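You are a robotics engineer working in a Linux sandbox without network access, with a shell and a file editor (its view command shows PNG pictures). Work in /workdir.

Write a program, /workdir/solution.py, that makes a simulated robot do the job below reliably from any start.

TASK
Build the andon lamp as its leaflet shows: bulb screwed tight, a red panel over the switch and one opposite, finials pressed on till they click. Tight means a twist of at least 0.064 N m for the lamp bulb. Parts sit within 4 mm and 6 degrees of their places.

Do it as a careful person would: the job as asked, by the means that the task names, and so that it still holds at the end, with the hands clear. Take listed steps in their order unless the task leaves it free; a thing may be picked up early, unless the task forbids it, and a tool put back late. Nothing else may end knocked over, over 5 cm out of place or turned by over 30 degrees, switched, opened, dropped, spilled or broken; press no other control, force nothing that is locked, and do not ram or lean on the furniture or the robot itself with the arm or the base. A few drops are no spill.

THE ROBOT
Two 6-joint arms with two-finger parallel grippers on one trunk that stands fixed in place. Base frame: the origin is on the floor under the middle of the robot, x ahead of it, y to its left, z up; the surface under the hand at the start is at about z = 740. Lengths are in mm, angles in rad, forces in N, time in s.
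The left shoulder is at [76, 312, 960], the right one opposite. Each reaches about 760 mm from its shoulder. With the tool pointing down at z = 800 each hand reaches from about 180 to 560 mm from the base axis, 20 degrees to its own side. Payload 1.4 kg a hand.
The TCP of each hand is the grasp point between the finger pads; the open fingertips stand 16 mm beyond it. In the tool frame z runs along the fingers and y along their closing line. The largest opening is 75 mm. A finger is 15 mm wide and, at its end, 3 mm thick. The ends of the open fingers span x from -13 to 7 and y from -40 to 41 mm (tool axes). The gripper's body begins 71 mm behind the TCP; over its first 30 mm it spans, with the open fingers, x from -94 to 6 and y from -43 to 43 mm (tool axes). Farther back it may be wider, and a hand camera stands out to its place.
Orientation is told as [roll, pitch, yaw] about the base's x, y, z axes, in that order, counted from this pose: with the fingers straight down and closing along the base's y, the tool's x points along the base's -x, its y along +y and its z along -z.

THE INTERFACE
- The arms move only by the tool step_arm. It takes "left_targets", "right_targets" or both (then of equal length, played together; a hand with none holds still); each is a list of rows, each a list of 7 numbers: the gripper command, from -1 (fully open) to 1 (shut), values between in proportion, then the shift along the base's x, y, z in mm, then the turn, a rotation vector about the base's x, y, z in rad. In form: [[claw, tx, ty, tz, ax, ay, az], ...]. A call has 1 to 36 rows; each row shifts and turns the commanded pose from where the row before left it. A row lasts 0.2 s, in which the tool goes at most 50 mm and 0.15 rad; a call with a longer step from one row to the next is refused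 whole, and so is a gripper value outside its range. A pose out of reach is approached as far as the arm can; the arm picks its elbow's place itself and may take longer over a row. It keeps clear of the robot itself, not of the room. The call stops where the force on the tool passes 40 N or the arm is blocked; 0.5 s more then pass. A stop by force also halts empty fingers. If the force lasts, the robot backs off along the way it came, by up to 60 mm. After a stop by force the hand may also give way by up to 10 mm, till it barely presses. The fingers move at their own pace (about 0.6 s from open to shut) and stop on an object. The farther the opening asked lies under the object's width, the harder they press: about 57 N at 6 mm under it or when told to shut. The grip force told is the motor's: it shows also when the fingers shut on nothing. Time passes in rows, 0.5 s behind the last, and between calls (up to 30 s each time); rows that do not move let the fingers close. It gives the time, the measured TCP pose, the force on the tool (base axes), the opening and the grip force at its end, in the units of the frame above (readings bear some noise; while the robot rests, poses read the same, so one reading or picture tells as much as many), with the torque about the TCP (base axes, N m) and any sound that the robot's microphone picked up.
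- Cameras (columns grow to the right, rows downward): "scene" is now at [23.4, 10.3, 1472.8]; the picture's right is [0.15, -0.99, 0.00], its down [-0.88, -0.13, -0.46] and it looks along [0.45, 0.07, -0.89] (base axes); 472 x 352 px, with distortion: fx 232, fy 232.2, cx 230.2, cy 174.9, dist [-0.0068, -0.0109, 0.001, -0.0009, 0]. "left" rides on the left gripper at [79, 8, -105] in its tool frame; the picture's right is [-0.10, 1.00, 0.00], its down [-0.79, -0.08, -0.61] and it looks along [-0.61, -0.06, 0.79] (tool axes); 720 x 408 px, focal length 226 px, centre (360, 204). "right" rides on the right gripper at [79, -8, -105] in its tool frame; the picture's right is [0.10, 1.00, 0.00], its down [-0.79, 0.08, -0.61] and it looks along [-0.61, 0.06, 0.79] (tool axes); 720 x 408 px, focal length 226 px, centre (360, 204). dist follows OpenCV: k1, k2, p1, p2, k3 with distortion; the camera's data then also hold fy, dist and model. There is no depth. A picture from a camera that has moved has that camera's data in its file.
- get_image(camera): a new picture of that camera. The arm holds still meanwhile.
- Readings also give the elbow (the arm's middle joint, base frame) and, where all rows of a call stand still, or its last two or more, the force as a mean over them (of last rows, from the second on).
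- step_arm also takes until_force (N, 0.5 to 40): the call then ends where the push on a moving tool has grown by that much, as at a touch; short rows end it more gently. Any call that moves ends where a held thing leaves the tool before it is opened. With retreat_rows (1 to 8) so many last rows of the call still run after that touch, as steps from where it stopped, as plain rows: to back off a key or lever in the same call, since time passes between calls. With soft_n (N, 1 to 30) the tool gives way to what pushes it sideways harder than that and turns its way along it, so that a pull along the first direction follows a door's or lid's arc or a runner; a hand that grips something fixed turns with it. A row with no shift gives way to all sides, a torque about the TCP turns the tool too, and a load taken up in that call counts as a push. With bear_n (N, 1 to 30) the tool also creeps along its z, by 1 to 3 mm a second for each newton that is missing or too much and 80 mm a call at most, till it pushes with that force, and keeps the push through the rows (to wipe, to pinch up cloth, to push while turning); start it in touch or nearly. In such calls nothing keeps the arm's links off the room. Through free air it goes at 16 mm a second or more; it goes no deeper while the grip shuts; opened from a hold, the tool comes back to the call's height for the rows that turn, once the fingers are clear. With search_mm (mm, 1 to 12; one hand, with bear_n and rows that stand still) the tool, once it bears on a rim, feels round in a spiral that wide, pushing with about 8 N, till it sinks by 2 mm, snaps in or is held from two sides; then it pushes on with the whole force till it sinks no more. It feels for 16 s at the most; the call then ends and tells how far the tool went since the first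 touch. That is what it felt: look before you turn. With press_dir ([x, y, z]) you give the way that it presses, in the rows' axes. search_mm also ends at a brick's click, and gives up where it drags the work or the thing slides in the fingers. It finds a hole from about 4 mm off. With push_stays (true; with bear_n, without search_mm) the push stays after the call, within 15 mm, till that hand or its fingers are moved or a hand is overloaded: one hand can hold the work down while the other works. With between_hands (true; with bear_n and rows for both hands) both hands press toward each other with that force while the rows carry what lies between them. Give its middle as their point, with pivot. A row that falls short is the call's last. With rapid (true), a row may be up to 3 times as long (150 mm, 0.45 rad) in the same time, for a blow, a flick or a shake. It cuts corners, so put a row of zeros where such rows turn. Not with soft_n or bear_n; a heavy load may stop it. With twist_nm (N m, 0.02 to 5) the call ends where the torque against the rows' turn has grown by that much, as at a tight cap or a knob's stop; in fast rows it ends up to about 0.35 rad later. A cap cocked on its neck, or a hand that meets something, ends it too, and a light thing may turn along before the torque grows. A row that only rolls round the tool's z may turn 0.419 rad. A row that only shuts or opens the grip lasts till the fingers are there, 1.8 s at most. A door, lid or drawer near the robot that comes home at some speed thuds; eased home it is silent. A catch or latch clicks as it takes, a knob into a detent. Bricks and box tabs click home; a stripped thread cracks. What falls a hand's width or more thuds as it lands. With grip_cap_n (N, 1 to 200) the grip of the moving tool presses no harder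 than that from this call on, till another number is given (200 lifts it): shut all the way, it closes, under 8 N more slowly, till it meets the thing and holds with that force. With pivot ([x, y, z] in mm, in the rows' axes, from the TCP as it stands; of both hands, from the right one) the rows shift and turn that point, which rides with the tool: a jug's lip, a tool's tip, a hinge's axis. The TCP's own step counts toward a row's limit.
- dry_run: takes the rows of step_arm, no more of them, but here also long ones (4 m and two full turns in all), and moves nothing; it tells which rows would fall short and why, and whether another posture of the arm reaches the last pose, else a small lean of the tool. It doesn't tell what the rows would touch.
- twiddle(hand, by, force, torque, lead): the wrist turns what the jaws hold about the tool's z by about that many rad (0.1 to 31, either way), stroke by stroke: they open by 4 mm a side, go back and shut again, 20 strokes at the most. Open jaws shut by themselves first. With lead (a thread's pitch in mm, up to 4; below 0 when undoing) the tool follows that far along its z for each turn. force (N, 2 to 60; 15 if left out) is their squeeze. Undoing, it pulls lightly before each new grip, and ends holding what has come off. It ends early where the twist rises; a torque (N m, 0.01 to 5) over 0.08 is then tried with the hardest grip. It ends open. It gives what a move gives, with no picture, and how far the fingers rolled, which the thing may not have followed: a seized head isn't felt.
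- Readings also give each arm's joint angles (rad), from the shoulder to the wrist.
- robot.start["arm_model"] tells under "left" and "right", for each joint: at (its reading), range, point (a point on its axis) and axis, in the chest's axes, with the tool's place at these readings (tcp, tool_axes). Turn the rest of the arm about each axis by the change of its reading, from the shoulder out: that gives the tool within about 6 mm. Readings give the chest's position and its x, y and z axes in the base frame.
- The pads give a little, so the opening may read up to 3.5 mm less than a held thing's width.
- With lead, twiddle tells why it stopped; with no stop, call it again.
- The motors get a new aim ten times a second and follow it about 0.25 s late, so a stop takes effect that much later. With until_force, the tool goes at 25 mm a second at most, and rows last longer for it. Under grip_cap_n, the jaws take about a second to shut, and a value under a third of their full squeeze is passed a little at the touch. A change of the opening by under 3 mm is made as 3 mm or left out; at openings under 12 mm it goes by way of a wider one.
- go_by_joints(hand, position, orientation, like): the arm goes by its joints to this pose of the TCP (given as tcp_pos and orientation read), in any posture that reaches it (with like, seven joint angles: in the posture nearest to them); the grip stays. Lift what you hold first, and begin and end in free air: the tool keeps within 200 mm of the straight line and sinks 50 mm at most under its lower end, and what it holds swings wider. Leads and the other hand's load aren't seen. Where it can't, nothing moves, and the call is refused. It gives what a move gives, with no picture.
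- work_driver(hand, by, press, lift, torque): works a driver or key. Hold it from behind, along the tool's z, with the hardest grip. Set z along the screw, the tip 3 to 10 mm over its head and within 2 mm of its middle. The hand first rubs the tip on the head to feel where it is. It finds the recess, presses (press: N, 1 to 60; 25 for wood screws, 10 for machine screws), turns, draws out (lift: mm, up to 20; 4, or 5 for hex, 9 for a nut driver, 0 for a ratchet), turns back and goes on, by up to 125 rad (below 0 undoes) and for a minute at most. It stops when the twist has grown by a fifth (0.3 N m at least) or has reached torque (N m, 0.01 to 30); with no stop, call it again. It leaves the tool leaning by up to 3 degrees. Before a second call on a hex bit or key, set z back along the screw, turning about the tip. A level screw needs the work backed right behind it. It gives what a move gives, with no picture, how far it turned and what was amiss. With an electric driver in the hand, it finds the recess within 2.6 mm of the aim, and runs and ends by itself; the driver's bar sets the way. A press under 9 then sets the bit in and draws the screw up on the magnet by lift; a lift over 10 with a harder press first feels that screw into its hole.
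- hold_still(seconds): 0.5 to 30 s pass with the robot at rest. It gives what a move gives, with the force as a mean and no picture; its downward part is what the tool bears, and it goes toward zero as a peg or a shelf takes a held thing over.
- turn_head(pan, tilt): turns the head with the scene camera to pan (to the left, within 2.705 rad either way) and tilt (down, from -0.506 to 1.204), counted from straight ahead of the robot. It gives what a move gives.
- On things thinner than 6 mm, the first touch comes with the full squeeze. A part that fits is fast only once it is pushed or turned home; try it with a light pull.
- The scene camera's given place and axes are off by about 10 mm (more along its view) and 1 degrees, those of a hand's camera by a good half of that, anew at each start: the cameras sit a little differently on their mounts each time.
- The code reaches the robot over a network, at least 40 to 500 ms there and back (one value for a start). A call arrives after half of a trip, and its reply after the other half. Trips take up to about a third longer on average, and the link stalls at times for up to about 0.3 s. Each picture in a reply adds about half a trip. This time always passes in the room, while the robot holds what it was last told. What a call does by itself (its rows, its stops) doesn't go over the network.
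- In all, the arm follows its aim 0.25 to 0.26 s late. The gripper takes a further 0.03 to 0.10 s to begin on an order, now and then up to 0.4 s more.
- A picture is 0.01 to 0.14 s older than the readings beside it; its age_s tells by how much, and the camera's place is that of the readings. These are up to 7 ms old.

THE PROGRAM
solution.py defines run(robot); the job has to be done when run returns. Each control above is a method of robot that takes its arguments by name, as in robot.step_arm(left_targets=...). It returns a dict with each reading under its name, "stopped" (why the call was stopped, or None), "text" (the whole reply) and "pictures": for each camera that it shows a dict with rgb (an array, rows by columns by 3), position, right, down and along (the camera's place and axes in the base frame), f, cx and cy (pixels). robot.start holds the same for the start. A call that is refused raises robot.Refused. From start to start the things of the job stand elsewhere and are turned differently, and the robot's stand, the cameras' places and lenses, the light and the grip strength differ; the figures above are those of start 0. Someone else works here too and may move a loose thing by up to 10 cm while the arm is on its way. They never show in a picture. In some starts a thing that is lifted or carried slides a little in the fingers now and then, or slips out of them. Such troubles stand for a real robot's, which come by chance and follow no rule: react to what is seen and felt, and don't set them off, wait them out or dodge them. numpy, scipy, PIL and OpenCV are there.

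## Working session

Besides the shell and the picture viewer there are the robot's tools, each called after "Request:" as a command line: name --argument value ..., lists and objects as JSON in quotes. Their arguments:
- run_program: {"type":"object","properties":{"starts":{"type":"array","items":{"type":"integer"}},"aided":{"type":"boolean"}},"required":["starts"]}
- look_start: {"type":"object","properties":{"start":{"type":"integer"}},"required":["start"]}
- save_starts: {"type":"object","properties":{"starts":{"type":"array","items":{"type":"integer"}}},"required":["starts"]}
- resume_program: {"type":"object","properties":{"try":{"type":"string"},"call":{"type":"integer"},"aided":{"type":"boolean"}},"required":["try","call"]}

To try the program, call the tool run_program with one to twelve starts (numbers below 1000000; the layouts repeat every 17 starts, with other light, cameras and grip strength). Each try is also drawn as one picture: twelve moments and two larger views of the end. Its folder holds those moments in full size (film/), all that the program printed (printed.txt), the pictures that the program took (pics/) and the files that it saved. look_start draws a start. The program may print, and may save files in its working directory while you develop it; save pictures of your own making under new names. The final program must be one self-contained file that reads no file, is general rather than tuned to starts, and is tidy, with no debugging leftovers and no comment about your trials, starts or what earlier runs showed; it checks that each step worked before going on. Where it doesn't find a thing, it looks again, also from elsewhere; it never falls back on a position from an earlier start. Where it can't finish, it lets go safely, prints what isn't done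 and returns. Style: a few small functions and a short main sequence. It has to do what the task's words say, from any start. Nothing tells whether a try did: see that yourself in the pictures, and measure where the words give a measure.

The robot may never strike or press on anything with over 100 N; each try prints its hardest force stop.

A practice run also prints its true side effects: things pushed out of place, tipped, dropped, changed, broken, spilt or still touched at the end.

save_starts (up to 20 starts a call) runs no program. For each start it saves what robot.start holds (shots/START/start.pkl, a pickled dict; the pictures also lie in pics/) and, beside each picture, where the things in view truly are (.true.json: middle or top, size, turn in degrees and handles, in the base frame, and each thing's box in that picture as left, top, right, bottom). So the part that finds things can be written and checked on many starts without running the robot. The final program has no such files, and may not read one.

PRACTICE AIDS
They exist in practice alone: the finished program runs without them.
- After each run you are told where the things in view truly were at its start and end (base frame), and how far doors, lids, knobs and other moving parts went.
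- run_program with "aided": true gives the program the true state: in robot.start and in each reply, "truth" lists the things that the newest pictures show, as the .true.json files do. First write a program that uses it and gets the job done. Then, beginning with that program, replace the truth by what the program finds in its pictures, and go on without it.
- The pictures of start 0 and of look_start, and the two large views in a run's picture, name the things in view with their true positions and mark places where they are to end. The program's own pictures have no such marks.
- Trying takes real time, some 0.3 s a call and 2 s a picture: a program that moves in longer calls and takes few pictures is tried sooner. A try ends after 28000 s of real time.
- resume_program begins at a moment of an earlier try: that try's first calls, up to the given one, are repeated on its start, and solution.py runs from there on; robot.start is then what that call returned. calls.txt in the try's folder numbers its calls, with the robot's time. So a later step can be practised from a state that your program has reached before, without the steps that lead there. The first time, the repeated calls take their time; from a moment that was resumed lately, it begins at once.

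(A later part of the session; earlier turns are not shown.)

```bash
cd /workdir && ls && wc -l src/*.py
```

```text
__pycache__
body.pkl
bundle.py
close
cset.py
dat.py
dbg.py
det
dev.py
dset.py
ed.py
ex.py
finials.pkl
grip.pkl
hooks.py
ins.sh
kin.py
lay.py
lg.sh
lv.py
mk.py
mont.py
pics
pl.py
rec.py
runs
scene.pkl
shots
solution.py
src
src_c7
src_c8
src_c9
start0
t1.py
t10.py
t11.py
t12.py
t13.py
t14.py
t15.py
t16.py
t17.py
t18.py
t19.py
t2.py
t20.py
t21.py
t22.py
t23.py
t24.py
t25.py
t26.py
t27.py
t28.py
t29.py
t3.py
t30.py
t31.py
t32.py
t33.py
t34.py
t35.py
t36.py
t37.py
t38.py
t39.py
t4.py
t40.py
t41.py
t42.py
t43.py
t44.py
t45.py
t46.py
t47.py
t48.py
t49.py
t5.py
t50.py
t51.py
t52.py
t53.py
t54.py
t55.py
t56.py
t57.py
t58.py
t59.py
t6.py
t60.py
t61.py
t62.py
t63.py
t64.py
t65.py
t66.py
t7.py
t8.py
t9.py
toy.py
v
x1.py
x2.py
x3.py
x4.py
   139 src/a_geometry.py
    93 src/b_parts.py
   262 src/c_vision.py
    49 src/d_kinematics.py
   215 src/e_arm.py
   142 src/f_room.py
   220 src/g_bench.py
    56 src/h_find.py
   228 src/i_detect.py
   215 src/j_plan.py
    57 src/k_seats.py
   145 src/l_survey.py
   390 src/m_handle.py
   127 src/p_job.py
    18 src/z_main.py
  2356 total
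```

```bash
cd /workdir && cat src/m_handle.py
```

```text
# ---------------------------------------------------------------- taking and setting down

STILL, FINGER_GIVE = np.zeros(3), 5.0
JUST_TAKEN = np.array([0.8, 0.3, 0.8, 0.01, 0.012, 0.01])
SLIPPED = np.array([2, 0.5, 3, 0.02, 0.12, 0.02])
LET_GO = np.array([3, 3, 5, 0.12, 0.12, 0.05])
HOME = np.array([0.4, 0.4, 0.5, 0.005, 0.005, 0.01])
ROCKING = np.array([[0, 68, 0], [-68, 0, 0], 0 * Z, X, Y, 0 * Z]) * 0.008
WOBBLY = ROCKING @ ROCKING.T + np.diag(STANDING ** 2) / 2


def nearest_alike(kind, T, other):
    poses = T @ spin(2, np.arange(0, 2 * np.pi, 0.02)) if kind in ROUND else alike(kind, T)
    poses = np.r_[poses, poses @ UPSIDE_DOWN] if kind in REVERSIBLE else poses
    return poses[(poses[:, :3, :3] * other[:3, :3]).sum((1, 2)).argmax()]


def confirm(bench, arm, part):
    """Corrects the pose of a thing by a picture from where the hand begins its approach."""
    if part is bench.base:
        if bench.look(arm).lamp_amiss:
            raise Setback("the base is not where it was")
        return
    before = part.pose  #dbg
    view = bench.look(arm, [part])
    print("  seen", round(view.quality, 2), round(part.share, 2), round(part.length), mm(gap(before, part.pose)))  #dbg
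    if part.share < 0.42 and part.length > 40 and part.unseen < 2:
        part.doubted, part.unseen = True, part.unseen + 1
        raise Setback(f"the {part.kind} is not where it was")


def grip(bench, move):
    """Comes to a thing along the fingers, and shuts them on it; gives the pose that the tool was to have."""
    arm, hold, part = move.arm, move.hold, move.part
    if move.cost == np.inf:
        raise Setback("no grasp reaches the part")
    arm.claw = claw_for(hold["width"] + SPARE)
    back = slid(-hold["approach"], Z)
    bench.travel(arm, arm.reachable(part.pose @ hold["tool"] @ back))
    confirm(bench, arm, part)
    tool = part.pose @ hold["tool"]
    shift = norm(gap(arm.tool, tool @ back)[:3])
    if shift > 30:
        raise Setback(f"the {part.kind} has moved")
    if shift > 2:
        arm.settle(tool @ back, tries=1)
    try:
        arm.settle(tool, tries=1)
        print("  at grasp", mm(gap(tool, arm.tool)), arm.force, true(part.kind, part.pose[:3, 3]))  #dbg
        if 1.5 < norm(gap(tool, arm.tool)[:3]) < 6:
            arm.settle(tool, tries=1)
        if norm(gap(tool, arm.tool)[:3]) > 6:
            raise Setback(f"the fingers do not get round the {part.kind}")
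        arm.set_fingers(0, grip_cap_n=15 if part.kind == "bulb" else 200)
        print("  shut", arm.width, hold["width"], arm.reply[arm.name + "_gripper_force"], mm(gap(tool, arm.tool)), arm.force)  #dbg
        if not max(hold["narrow"] - 3.8, 1.2) < arm.width < hold["width"] + 2.5:
            raise Setback(f"the fingers missed the {part.kind}")
    except Setback:
        part.doubted = part is not bench.base
        arm.balked.append(arm.angles(tool)[0])
        let_go(arm, hold)
        raise
    return tool


def take(bench, move):
    """Picks a part up with the grasp of a move."""
    arm, part, tool = move.arm, move.part, grip(bench, move)
    offset, lift = (inv(arm.tool) @ tool)[:3, 3] * [1, 0, 1], part.lift
    arm.way_back = Move(0, part, arm, move.hold, part.pose)
    part.pose, part.cover = pose(offset) @ inv(move.hold["tool"]), np.diag(SEEN_TWICE ** 2)
    part.landmark, part.lift, part.unseen, part.balks = False, LIFT, 0, 9 * (move.hold["width"] > move.hold["narrow"])
    arm.held, arm.taken, arm.approach, arm.grip = part, part.pose, move.hold["approach"], arm.width
    arm.glide(raised(arm.tool, lift + 8))


def let_go(arm, hold):
    """Takes the strain off the hand, opens it and draws it back."""
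    arm.play([(arm.aim + arm.q) / 2, arm.q])
    arm.set_fingers(hold["width"] + SPARE)
    if arm.held:
        arm.held.pose, arm.held = arm.tool @ arm.held.pose, None
    arm.glide(arm.tool @ slid(-hold["approach"] - 4, Z))


def check_grasp(bench, arm, view):
    """Finds where the held part sits in the fingers now; a panel shows only its edge, which tells no slip."""
    part, tool = arm.held, arm.tool
    turn = block_diag(tool[:3, :3], tool[:3, :3])
    firm, slipped = (fitted(part.kind, raised(tool @ arm.taken, -sunk), turn @ np.diag(spread ** 2) @ turn.T,
                            [view], bench.bodies()) for sunk, spread in ((0, JUST_TAKEN), (3, SLIPPED)))
    print("  grasp", round(firm.share, 2), round(slipped.share, 2), round(firm.length), mm(gap(arm.taken, inv(tool) @ firm.pose)), mm(gap(arm.taken, inv(tool) @ slipped.pose)))  #dbg
    part.pose = inv(tool) @ firm.pose
    if slipped.share > max(firm.share + 0.1, 0.4) and "panel" not in part.kind:
        part.pose = arm.taken = inv(tool) @ slipped.pose


def put_down(bench, move):
    """Sets the held part down on the board."""
    arm, part = move.arm, move.part
    bench.travel(arm, arm.reachable(raised(move.goal, LIFT) @ inv(part.pose)))
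    check_grasp(bench, arm, bench.look(arm))
    arm.glide(raised(move.goal, -2) @ inv(part.pose), shake=True)
    let_go(arm, move.hold)
    if move.rest is not None:
        part.pose, part.rest, part.doubted = move.ends, move.rest, True


def slide_base(bench, goal):
    """Pinches the wall of the battery pocket, and slides the bare base over the board."""
    move = best_move(bench, bench.base, first_holds(bench, bench.base), goal[None], 0)
    arm, _ = move.arm, grip(bench, move)
    tool, middle, aim, moved = arm.tool, bench.base.pose[:3, 3], STILL, np.eye(4)
    end = goal[:3, 3] + FINGER_GIVE * unit(goal[:3, 3] - middle)
    try:
        for _ in range(4):
            left = (end - apply(moved, middle)) * [1, 1, 0]
            if norm(left) > 3:
                arm.feel(tool, tool[:3, 3], [(0, aim, STILL, -Z), (4 + int(norm(left) / 3), aim + left, STILL, -Z),
                                             (4, aim + left, STILL, -Z)])
                aim, step = aim + left, gap(tool, arm.tool) * [1, 1, 0, 0, 0, 1]
                moved = nudged(tool, step) @ inv(tool)
                print("  slid", mm(gap(tool, arm.tool)), arm.force, arm.width)  #dbg
    finally:
        bench.move_lamp(moved)
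        bench.lamp_cover = bench.lamp_cover + np.diag(NUDGED ** 2) * 6
        let_go(arm, move.hold)
    bench.look(arm)
    print("  base", mm(twist(moved))[[0, 1, 5]], mm(twist(bench.base.pose))[[0, 1, 5]])  #dbg


# ---------------------------------------------------------------- putting parts in

def line_up(bench, arm, seat, goal):
    """Brings the held part just over its seat, by the pictures; gives the pose in which it is seated."""
    part, posts = arm.held, [post.part for post in seat.posts]
    height = seat.entry + HOVER
    target = nearest_alike(part.kind, seat.pose, goal)
    bench.travel(arm, arm.reachable(pose(seat.aside()) @ raised(target, height) @ inv(part.pose)))
    for count in range(4):
        view = bench.look(arm, posts)
        if view.lamp_amiss:
            raise Setback("the lamp is not where it was")
        check_grasp(bench, arm, view)
        target = nearest_alike(part.kind, seat.pose, goal)
        miss = gap(arm.tool @ part.pose, raised(target, height))
        print("  over", round(view.quality, 2), view.lamp, mm(miss), "lamp", mm(twist(bench.base.pose))[[0, 1, 5]], "seat", (seat.pose - bench.base.pose @ seat.local)[:2, 3], [round(float(p.share), 2) for p in posts], true(part.kind, (arm.tool @ part.pose)[:3, 3]))  #dbg
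        if norm(miss[:2]) < 6 and norm(miss[2:] * [1, 150, 150, 150]) < 8:
            return target
        if norm(miss[:2]) > 30:
            break
        arm.settle(raised(target, height) @ inv(part.pose), tries=1)
    raise Setback(f"the {part.kind} does not come into line with its seat")


def height_over(arm, target):
    return (arm.tool @ arm.held.pose - target)[2, 3]


def foot_of(part, T):
    return apply(T, part.shape.points[:, 2].min() * Z)


def way_in(arm, seat, mouth):
    """The corner with which the held part leads into the mouth of its seat, and the turn that dips that corner."""
    tool, foot = mouth @ inv(arm.held.pose), foot_of(arm.held, mouth)
    leads = np.array([(a, b, 0) for a, b in CORNERS]) * (seat.slopes > 0)
    axes = seat.base.pose[:3, :3].T
    leans = np.cross(Z, (leads * seat.slopes) @ axes)
    reach = arm.angles(np.array([pose(foot, lean) @ pose(-foot) @ tool for lean in leans]))[1]
    pick = (reach.clip(None, 0.08) + RANDOM.uniform(0, 0.04, 4)).argmax()
    return leads[pick] @ axes, leans[pick]


def touch_down(arm, rim):
    """Sets the held part on the rim of its seat, and takes its height in the fingers from that touch."""
    part = arm.held
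    arm.feel(rim @ inv(part.pose), foot_of(part, rim),
             [(0, 9 * Z, STILL, STILL), (6, -2 * Z, STILL, STILL), (5, -2 * Z, STILL, -3 * Z), (3, -2 * Z, STILL, -3 * Z)])
    print("  touch", mm(gap(rim, arm.tool @ part.pose)), arm.force)  #dbg
    slip = inv(arm.tool) @ raised(arm.tool, min(-height_over(arm, rim), 3))
    part.pose, arm.taken = slip @ part.pose, slip @ arm.taken


def enter(arm, seat, target):
    """Feels the held part into the mouth of its seat; tells whether it went in."""
    mouth = raised(target, seat.entry)
    foot, (lead, lean) = foot_of(arm.held, mouth), way_in(arm, seat, mouth)
    back = -lead * (3.8 if seat.kind == "post" else 2 if seat.posts else 2.6)
    rim = pose(foot + back, lean) @ pose(-foot) @ mouth
    arm.settle(raised(rim, 9) @ inv(arm.held.pose), 1.5)
    print("  near", mm(gap(raised(rim, 9), arm.tool @ arm.held.pose)), lead)  #dbg
    if seat.posts:
        steps = [(0, back + 9 * Z, lean, STILL), (6, back - Z, lean, STILL), (5, 4 * lead - Z, lean, STILL),
                 (5, 4 * lead - 7 * Z, 0.3 * lean, STILL), (4, 2 * lead - 11 * Z, STILL, -Z),
                 (6, -min(15, seat.entry + 3) * Z, STILL, -Z)]
    else:
        touch_down(arm, rim)
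        steps = [(0, back - Z, lean, -3 * Z), (10, lead - Z, lean, lead - 3 * Z),
                 (6, -2 * Z, STILL, 0.5 * lead - 3 * Z), (8, -4 * Z, STILL, -3 * Z)]
    arm.feel(mouth @ inv(arm.held.pose), foot, steps)
    print("  in", mm(gap(mouth, arm.tool @ arm.held.pose)), arm.force, arm.torque * 100)  #dbg
    return height_over(arm, mouth) < -(min(7.5, seat.entry - 3) if seat.posts else 3.5)


def slide_down(arm, target, drop):
    """Wiggles the held part down its seat till it is this high above it, or sinks no more."""
    tool, foot = target @ inv(arm.held.pose), foot_of(arm.held, target)
    sway = 1.5 * target[:3, 0] * ("panel" in arm.held.kind)
    push = 0.5
    while push < 6 and height_over(arm, target) > drop + 0.5:
        before = height_over(arm, target)
        heights = np.linspace(before, max(before - 15 if before < 55 else 45, drop - 2), 5)
        rows = 2 + int(before - heights[-1]) // 16
        sides = np.array([0, 1, -1, 1, -1]) * (before < 55)
        arm.feel(tool, foot, [(rows * (k > 0), h * Z, STILL, s * sway - push * Z) for k, (h, s) in enumerate(zip(heights, sides))]
                 + [(4, heights[-1] * Z, STILL, -push * Z)])
        print("  down", mm(gap(target, arm.tool @ arm.held.pose)), push, arm.force, arm.torque * 100, said(arm.reply))  #dbg
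        push += 2 * (height_over(arm, target) > heights[-1] + 3) + 3 * (height_over(arm, target) > before - 1)


def back_out(arm, seat, target):
    """Lifts the held part straight out of its seat; tells whether it came free."""
    arm.play([arm.q])
    for pull in (0, 2, 4):
        height = height_over(arm, target)
        top = max(height, seat.entry + HOVER)
        arm.feel(raised(arm.tool, -height), foot_of(arm.held, target),
                 [(0, height * Z, STILL, STILL), (6 + int(top - height) // 5, top * Z, STILL, pull * Z)])
        if height_over(arm, target) > seat.entry + 3:
            return True
    return False


def check_seat(bench, arm, seat, part):
    """Looks whether a part that was let go sits in its seat, from more sides as long as that isn't plain."""
    left, part.pose = part.pose, nearest_alike(part.kind, seat.pose, part.pose)
    part.rest, part.seated = None, True
    views = [bench.look(arm)]
    for last in (False, False, True):
        home, amiss = (fitted(part.kind, T, spread, views[-2:], bench.bodies([part]))
                       for T, spread in ((part.pose, HOME), (left, LET_GO)))
        off = gap(nearest_alike(part.kind, part.pose, amiss.pose), amiss.pose)
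        astray = amiss.share > max(home.share + 0.15, 0.55) and (norm(off[:3]) > 3.5 or norm(off[3:]) > 0.1)
        print("  check", round(views[-1].quality, 2), round(home.share, 2), round(home.length), mm(gap(part.pose, home.pose)), round(amiss.share, 2), round(amiss.length), mm(off), true(part.kind, part.pose[:3, 3]))  #dbg
        if not astray and (max(home.share, amiss.share) > 0.3 if last else home.share > 0.5 and home.length > 50):
            seat.part, part.landmark = part, part.kind == "post"
            part.cover = WOBBLY if part.landmark else part.cover
            return
        views += [] if last else close_view(bench, part, views)
    part.pose, part.seated, part.doubted, part.lift = amiss.pose, False, True, max(LIFT, seat.entry + HOVER)
    raise Setback(f"the {part.kind} does not sit in its seat")


def put_in(bench, seat, move):
    """Sets the held part into its seat."""
    arm, part = move.arm, move.part
    drop = (move.goal - seat.pose)[2, 3]
    part.balks += 1
    target = line_up(bench, arm, seat, move.goal)
    bench.lamp_cover, arm.heard = bench.lamp_cover + np.diag(NUDGED ** 2), ""
    try:
        if enter(arm, seat, target):
            slide_down(arm, target, drop)
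    except Setback:
        if arm.lost_hold():
            raise
    seat.fast |= seat.kind == "finial" and snapped(arm)
    highest = min(drop + seat.entry / 2, seat.entry - 3)
    if height_over(arm, target) > highest and not snapped(arm) and back_out(arm, seat, target):
        raise Setback(f"the {part.kind} does not go in")
    let_go(arm, move.hold)
    check_seat(bench, arm, seat, part)


# ---------------------------------------------------------------- pressing a finial on

def snapped(arm):
    return "snap" in arm.heard or "click" in arm.heard


def pressing_move(bench, finial):
    """A way to hold a finial on its pin with which the arm can press hard."""
    options = []
    for arm in bench.arms:
        holds = grasps("finial")[grasps("finial")["width"] < 17]
        q, reach = arm.angles(finial.pose @ holds["tool"])
        holds = holds[reach > 0]
        holds["price"] += (40 - arm.strength(q[reach > 0])).clip(0) / 2
        options += [(arm, holds)] * bool(len(holds))
    return best_move(bench, finial, options, finial.pose[None], 0)


def press_finial(bench, seat):
    """Takes hold of a finial that sits on its pin, and presses ever harder till it snaps on."""
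    move = pressing_move(bench, seat.part)
    arm, _ = move.arm, grip(bench, move)
    tool, foot, arm.heard = arm.tool, foot_of(seat.part, seat.part.pose), ""
    bench.lamp_cover = bench.lamp_cover + np.diag(NUDGED ** 2)
    print("  pressing", arm.name, round(move.cost, 1), np.degrees(np.arccos(-tool[2, 2])).round(), arm.strength(arm.q[None]))  #dbg
    try:
        for push in np.linspace(4, np.clip(arm.strength(arm.q[None])[0], 10, 37), 12):
            sunk = (arm.tool - tool)[2, 3] * Z
            arm.feel(tool, foot, [(0, sunk, STILL, (3 - push) * Z), (5, sunk, STILL, -push * Z)])
            print("  press", round(push), mm(gap(tool, arm.tool)), arm.force, arm.width, said(arm.reply))  #dbg
            if snapped(arm) or norm(gap(tool, arm.tool)[:3]) > 20:
                break
        arm.feel(tool, foot, [(0, sunk, STILL, -push * Z), (7, -Z, STILL, STILL)])
    finally:
        seat.fast = snapped(arm)
        let_go(arm, move.hold)
    if not seat.fast:
        arm.balked.append(arm.angles(tool)[0])
        raise Setback("the finial does not snap on")


# ---------------------------------------------------------------- screwing the bulb in

BULB_WIDTH, BULB_SQUEEZE, BULB_TWIST, PITCH, BULB_DOWN = 32, 12, 0.1, 2.7, RECESS_FLOOR + 41


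def longest_stroke(bench, middle):
    """The arm that can turn farthest round the bulb, the pose at which it begins, and the angle."""
    angles, strokes = np.linspace(0, -4 * np.pi, 145), []
    for arm, tilt in itertools.product(bench.arms, np.linspace(-0.9, 0.9, 9)):
        tools = pose(middle) @ spin(2, angles) @ spin(1, tilt) @ TOOL_DOWN @ slid(-8, Z)
        q, reach = arm.angles(np.stack([tools, tools @ slid(-45, Z)]))
        room = arm_clearance(arm, q[0], bench.obstacles(t for t in bench.things if t.kind == "bulb"), BULB_WIDTH + SPARE)
        good = (reach[0] > 0.06) & (room > 4) & np.r_[True, abs(np.diff(q[0], axis=0)).max(1) < 0.3]
        for first in np.flatnonzero(good[:72] & (reach[1, :72] > 0.02)):
            count = np.r_[good[first:first + 28], False].argmin()
            worth = -angles[count - 1] - abs(tilt) + 2 * reach[0, first:first + count].min().clip(None, 0.2)
            strokes.append((worth, arm, tools[first], -angles[count - 1]))
    if not strokes:
        raise Setback("no hand can turn the bulb")
    return max(strokes, key=lambda stroke: stroke[0])[1:]


def turn_stroke(arm, tool, middle, angle):
    """Turns the bulb by one stroke, pressing it down meanwhile; tells how far, and whether the twist stopped it."""
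    rows, push, tight = 4 + int(angle / 0.1), -6 * Z, False
    arm.set_fingers(0, grip_cap_n=BULB_SQUEEZE)
    try:
        if abs(arm.width - BULB_WIDTH) > 4:
            raise Setback("the fingers missed the bulb")
        arm.feel(tool, middle, [(0, STILL, STILL, STILL), (4, STILL, STILL, push)])
        arm.feel(tool, middle, [(0, STILL, STILL, push), (rows, STILL, -angle * Z, push)], twist_nm=BULB_TWIST)
        arm.feel(tool, middle, [(0, STILL, -angle * Z, push), (4, STILL, -angle * Z, -Z)])
    except Setback:
        tight = "torque grew" in (arm.reply["stopped"] or "")
        if not tight:
            raise
    finally:
        print("  stroke", tight, mm(gap(tool, arm.tool)), arm.width, arm.force, arm.torque * 100, said(arm.reply)[:60])  #dbg
        arm.set_fingers(BULB_WIDTH + SPARE + 6)
    arm.move([arm.aim])
    turned = (1 - gap(tool, arm.tool)[5]) % (2 * np.pi) - 1
    arm.feel(tool, middle, [(0, STILL, -turned * Z, STILL), (5 + int(turned / 0.13), STILL, STILL, STILL),
                            (5, STILL, STILL, STILL)])
    return turned, tight


def screw_bulb(bench, seat):
    """Screws the bulb in, stroke by stroke, till it is down its thread and the twist has stopped two strokes running."""
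    bulb = seat.part
    arm, tool, angle = longest_stroke(bench, apply(bulb.pose, 7 * Z))
    print("  strokes", arm.name, angle, tool[2, 2])  #dbg
    tool, stops = pose(-bulb.pose[:3, 3]) @ tool, 0
    arm.claw = claw_for(BULB_WIDTH + SPARE)
    bench.travel(arm, arm.reachable(pose(bulb.pose[:3, 3]) @ tool @ slid(-45, Z)))
    if bench.look(arm).lamp_amiss:
        raise Setback("the lamp is not where it was")
    arm.glide(pose(bulb.pose[:3, 3]) @ tool, shake=True)
    try:
        for _ in range(int(30 / angle) + 3):
            turned, tight = turn_stroke(arm, pose(bulb.pose[:3, 3]) @ tool, apply(bulb.pose, 7 * Z), angle)
            sunk = min(turned * PITCH / (2 * np.pi), bulb.pose[2, 3] - BULB_DOWN)
            bulb.pose, stops = raised(bulb.pose, -sunk), (stops + 1) * tight
            bench.lamp_cover = bench.lamp_cover + np.diag(NUDGED ** 2)
            bench.look(arm)
            print("  bulb", round(turned, 2), bulb.pose[2, 3].round(1), mm(twist(bench.base.pose))[[0, 1, 5]], true("bulb", 0 * Z), true("holder", 0 * Z))  #dbg
            seat.fast = stops > 1 and turned < 0.5 and bulb.pose[2, 3] < BULB_DOWN + PITCH
            if seat.fast:
                return
    finally:
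        bulb.doubted = not seat.fast
        arm.glide(pose(bulb.pose[:3, 3]) @ tool @ slid(-45, Z))
    raise Setback("the bulb does not get tight")
```

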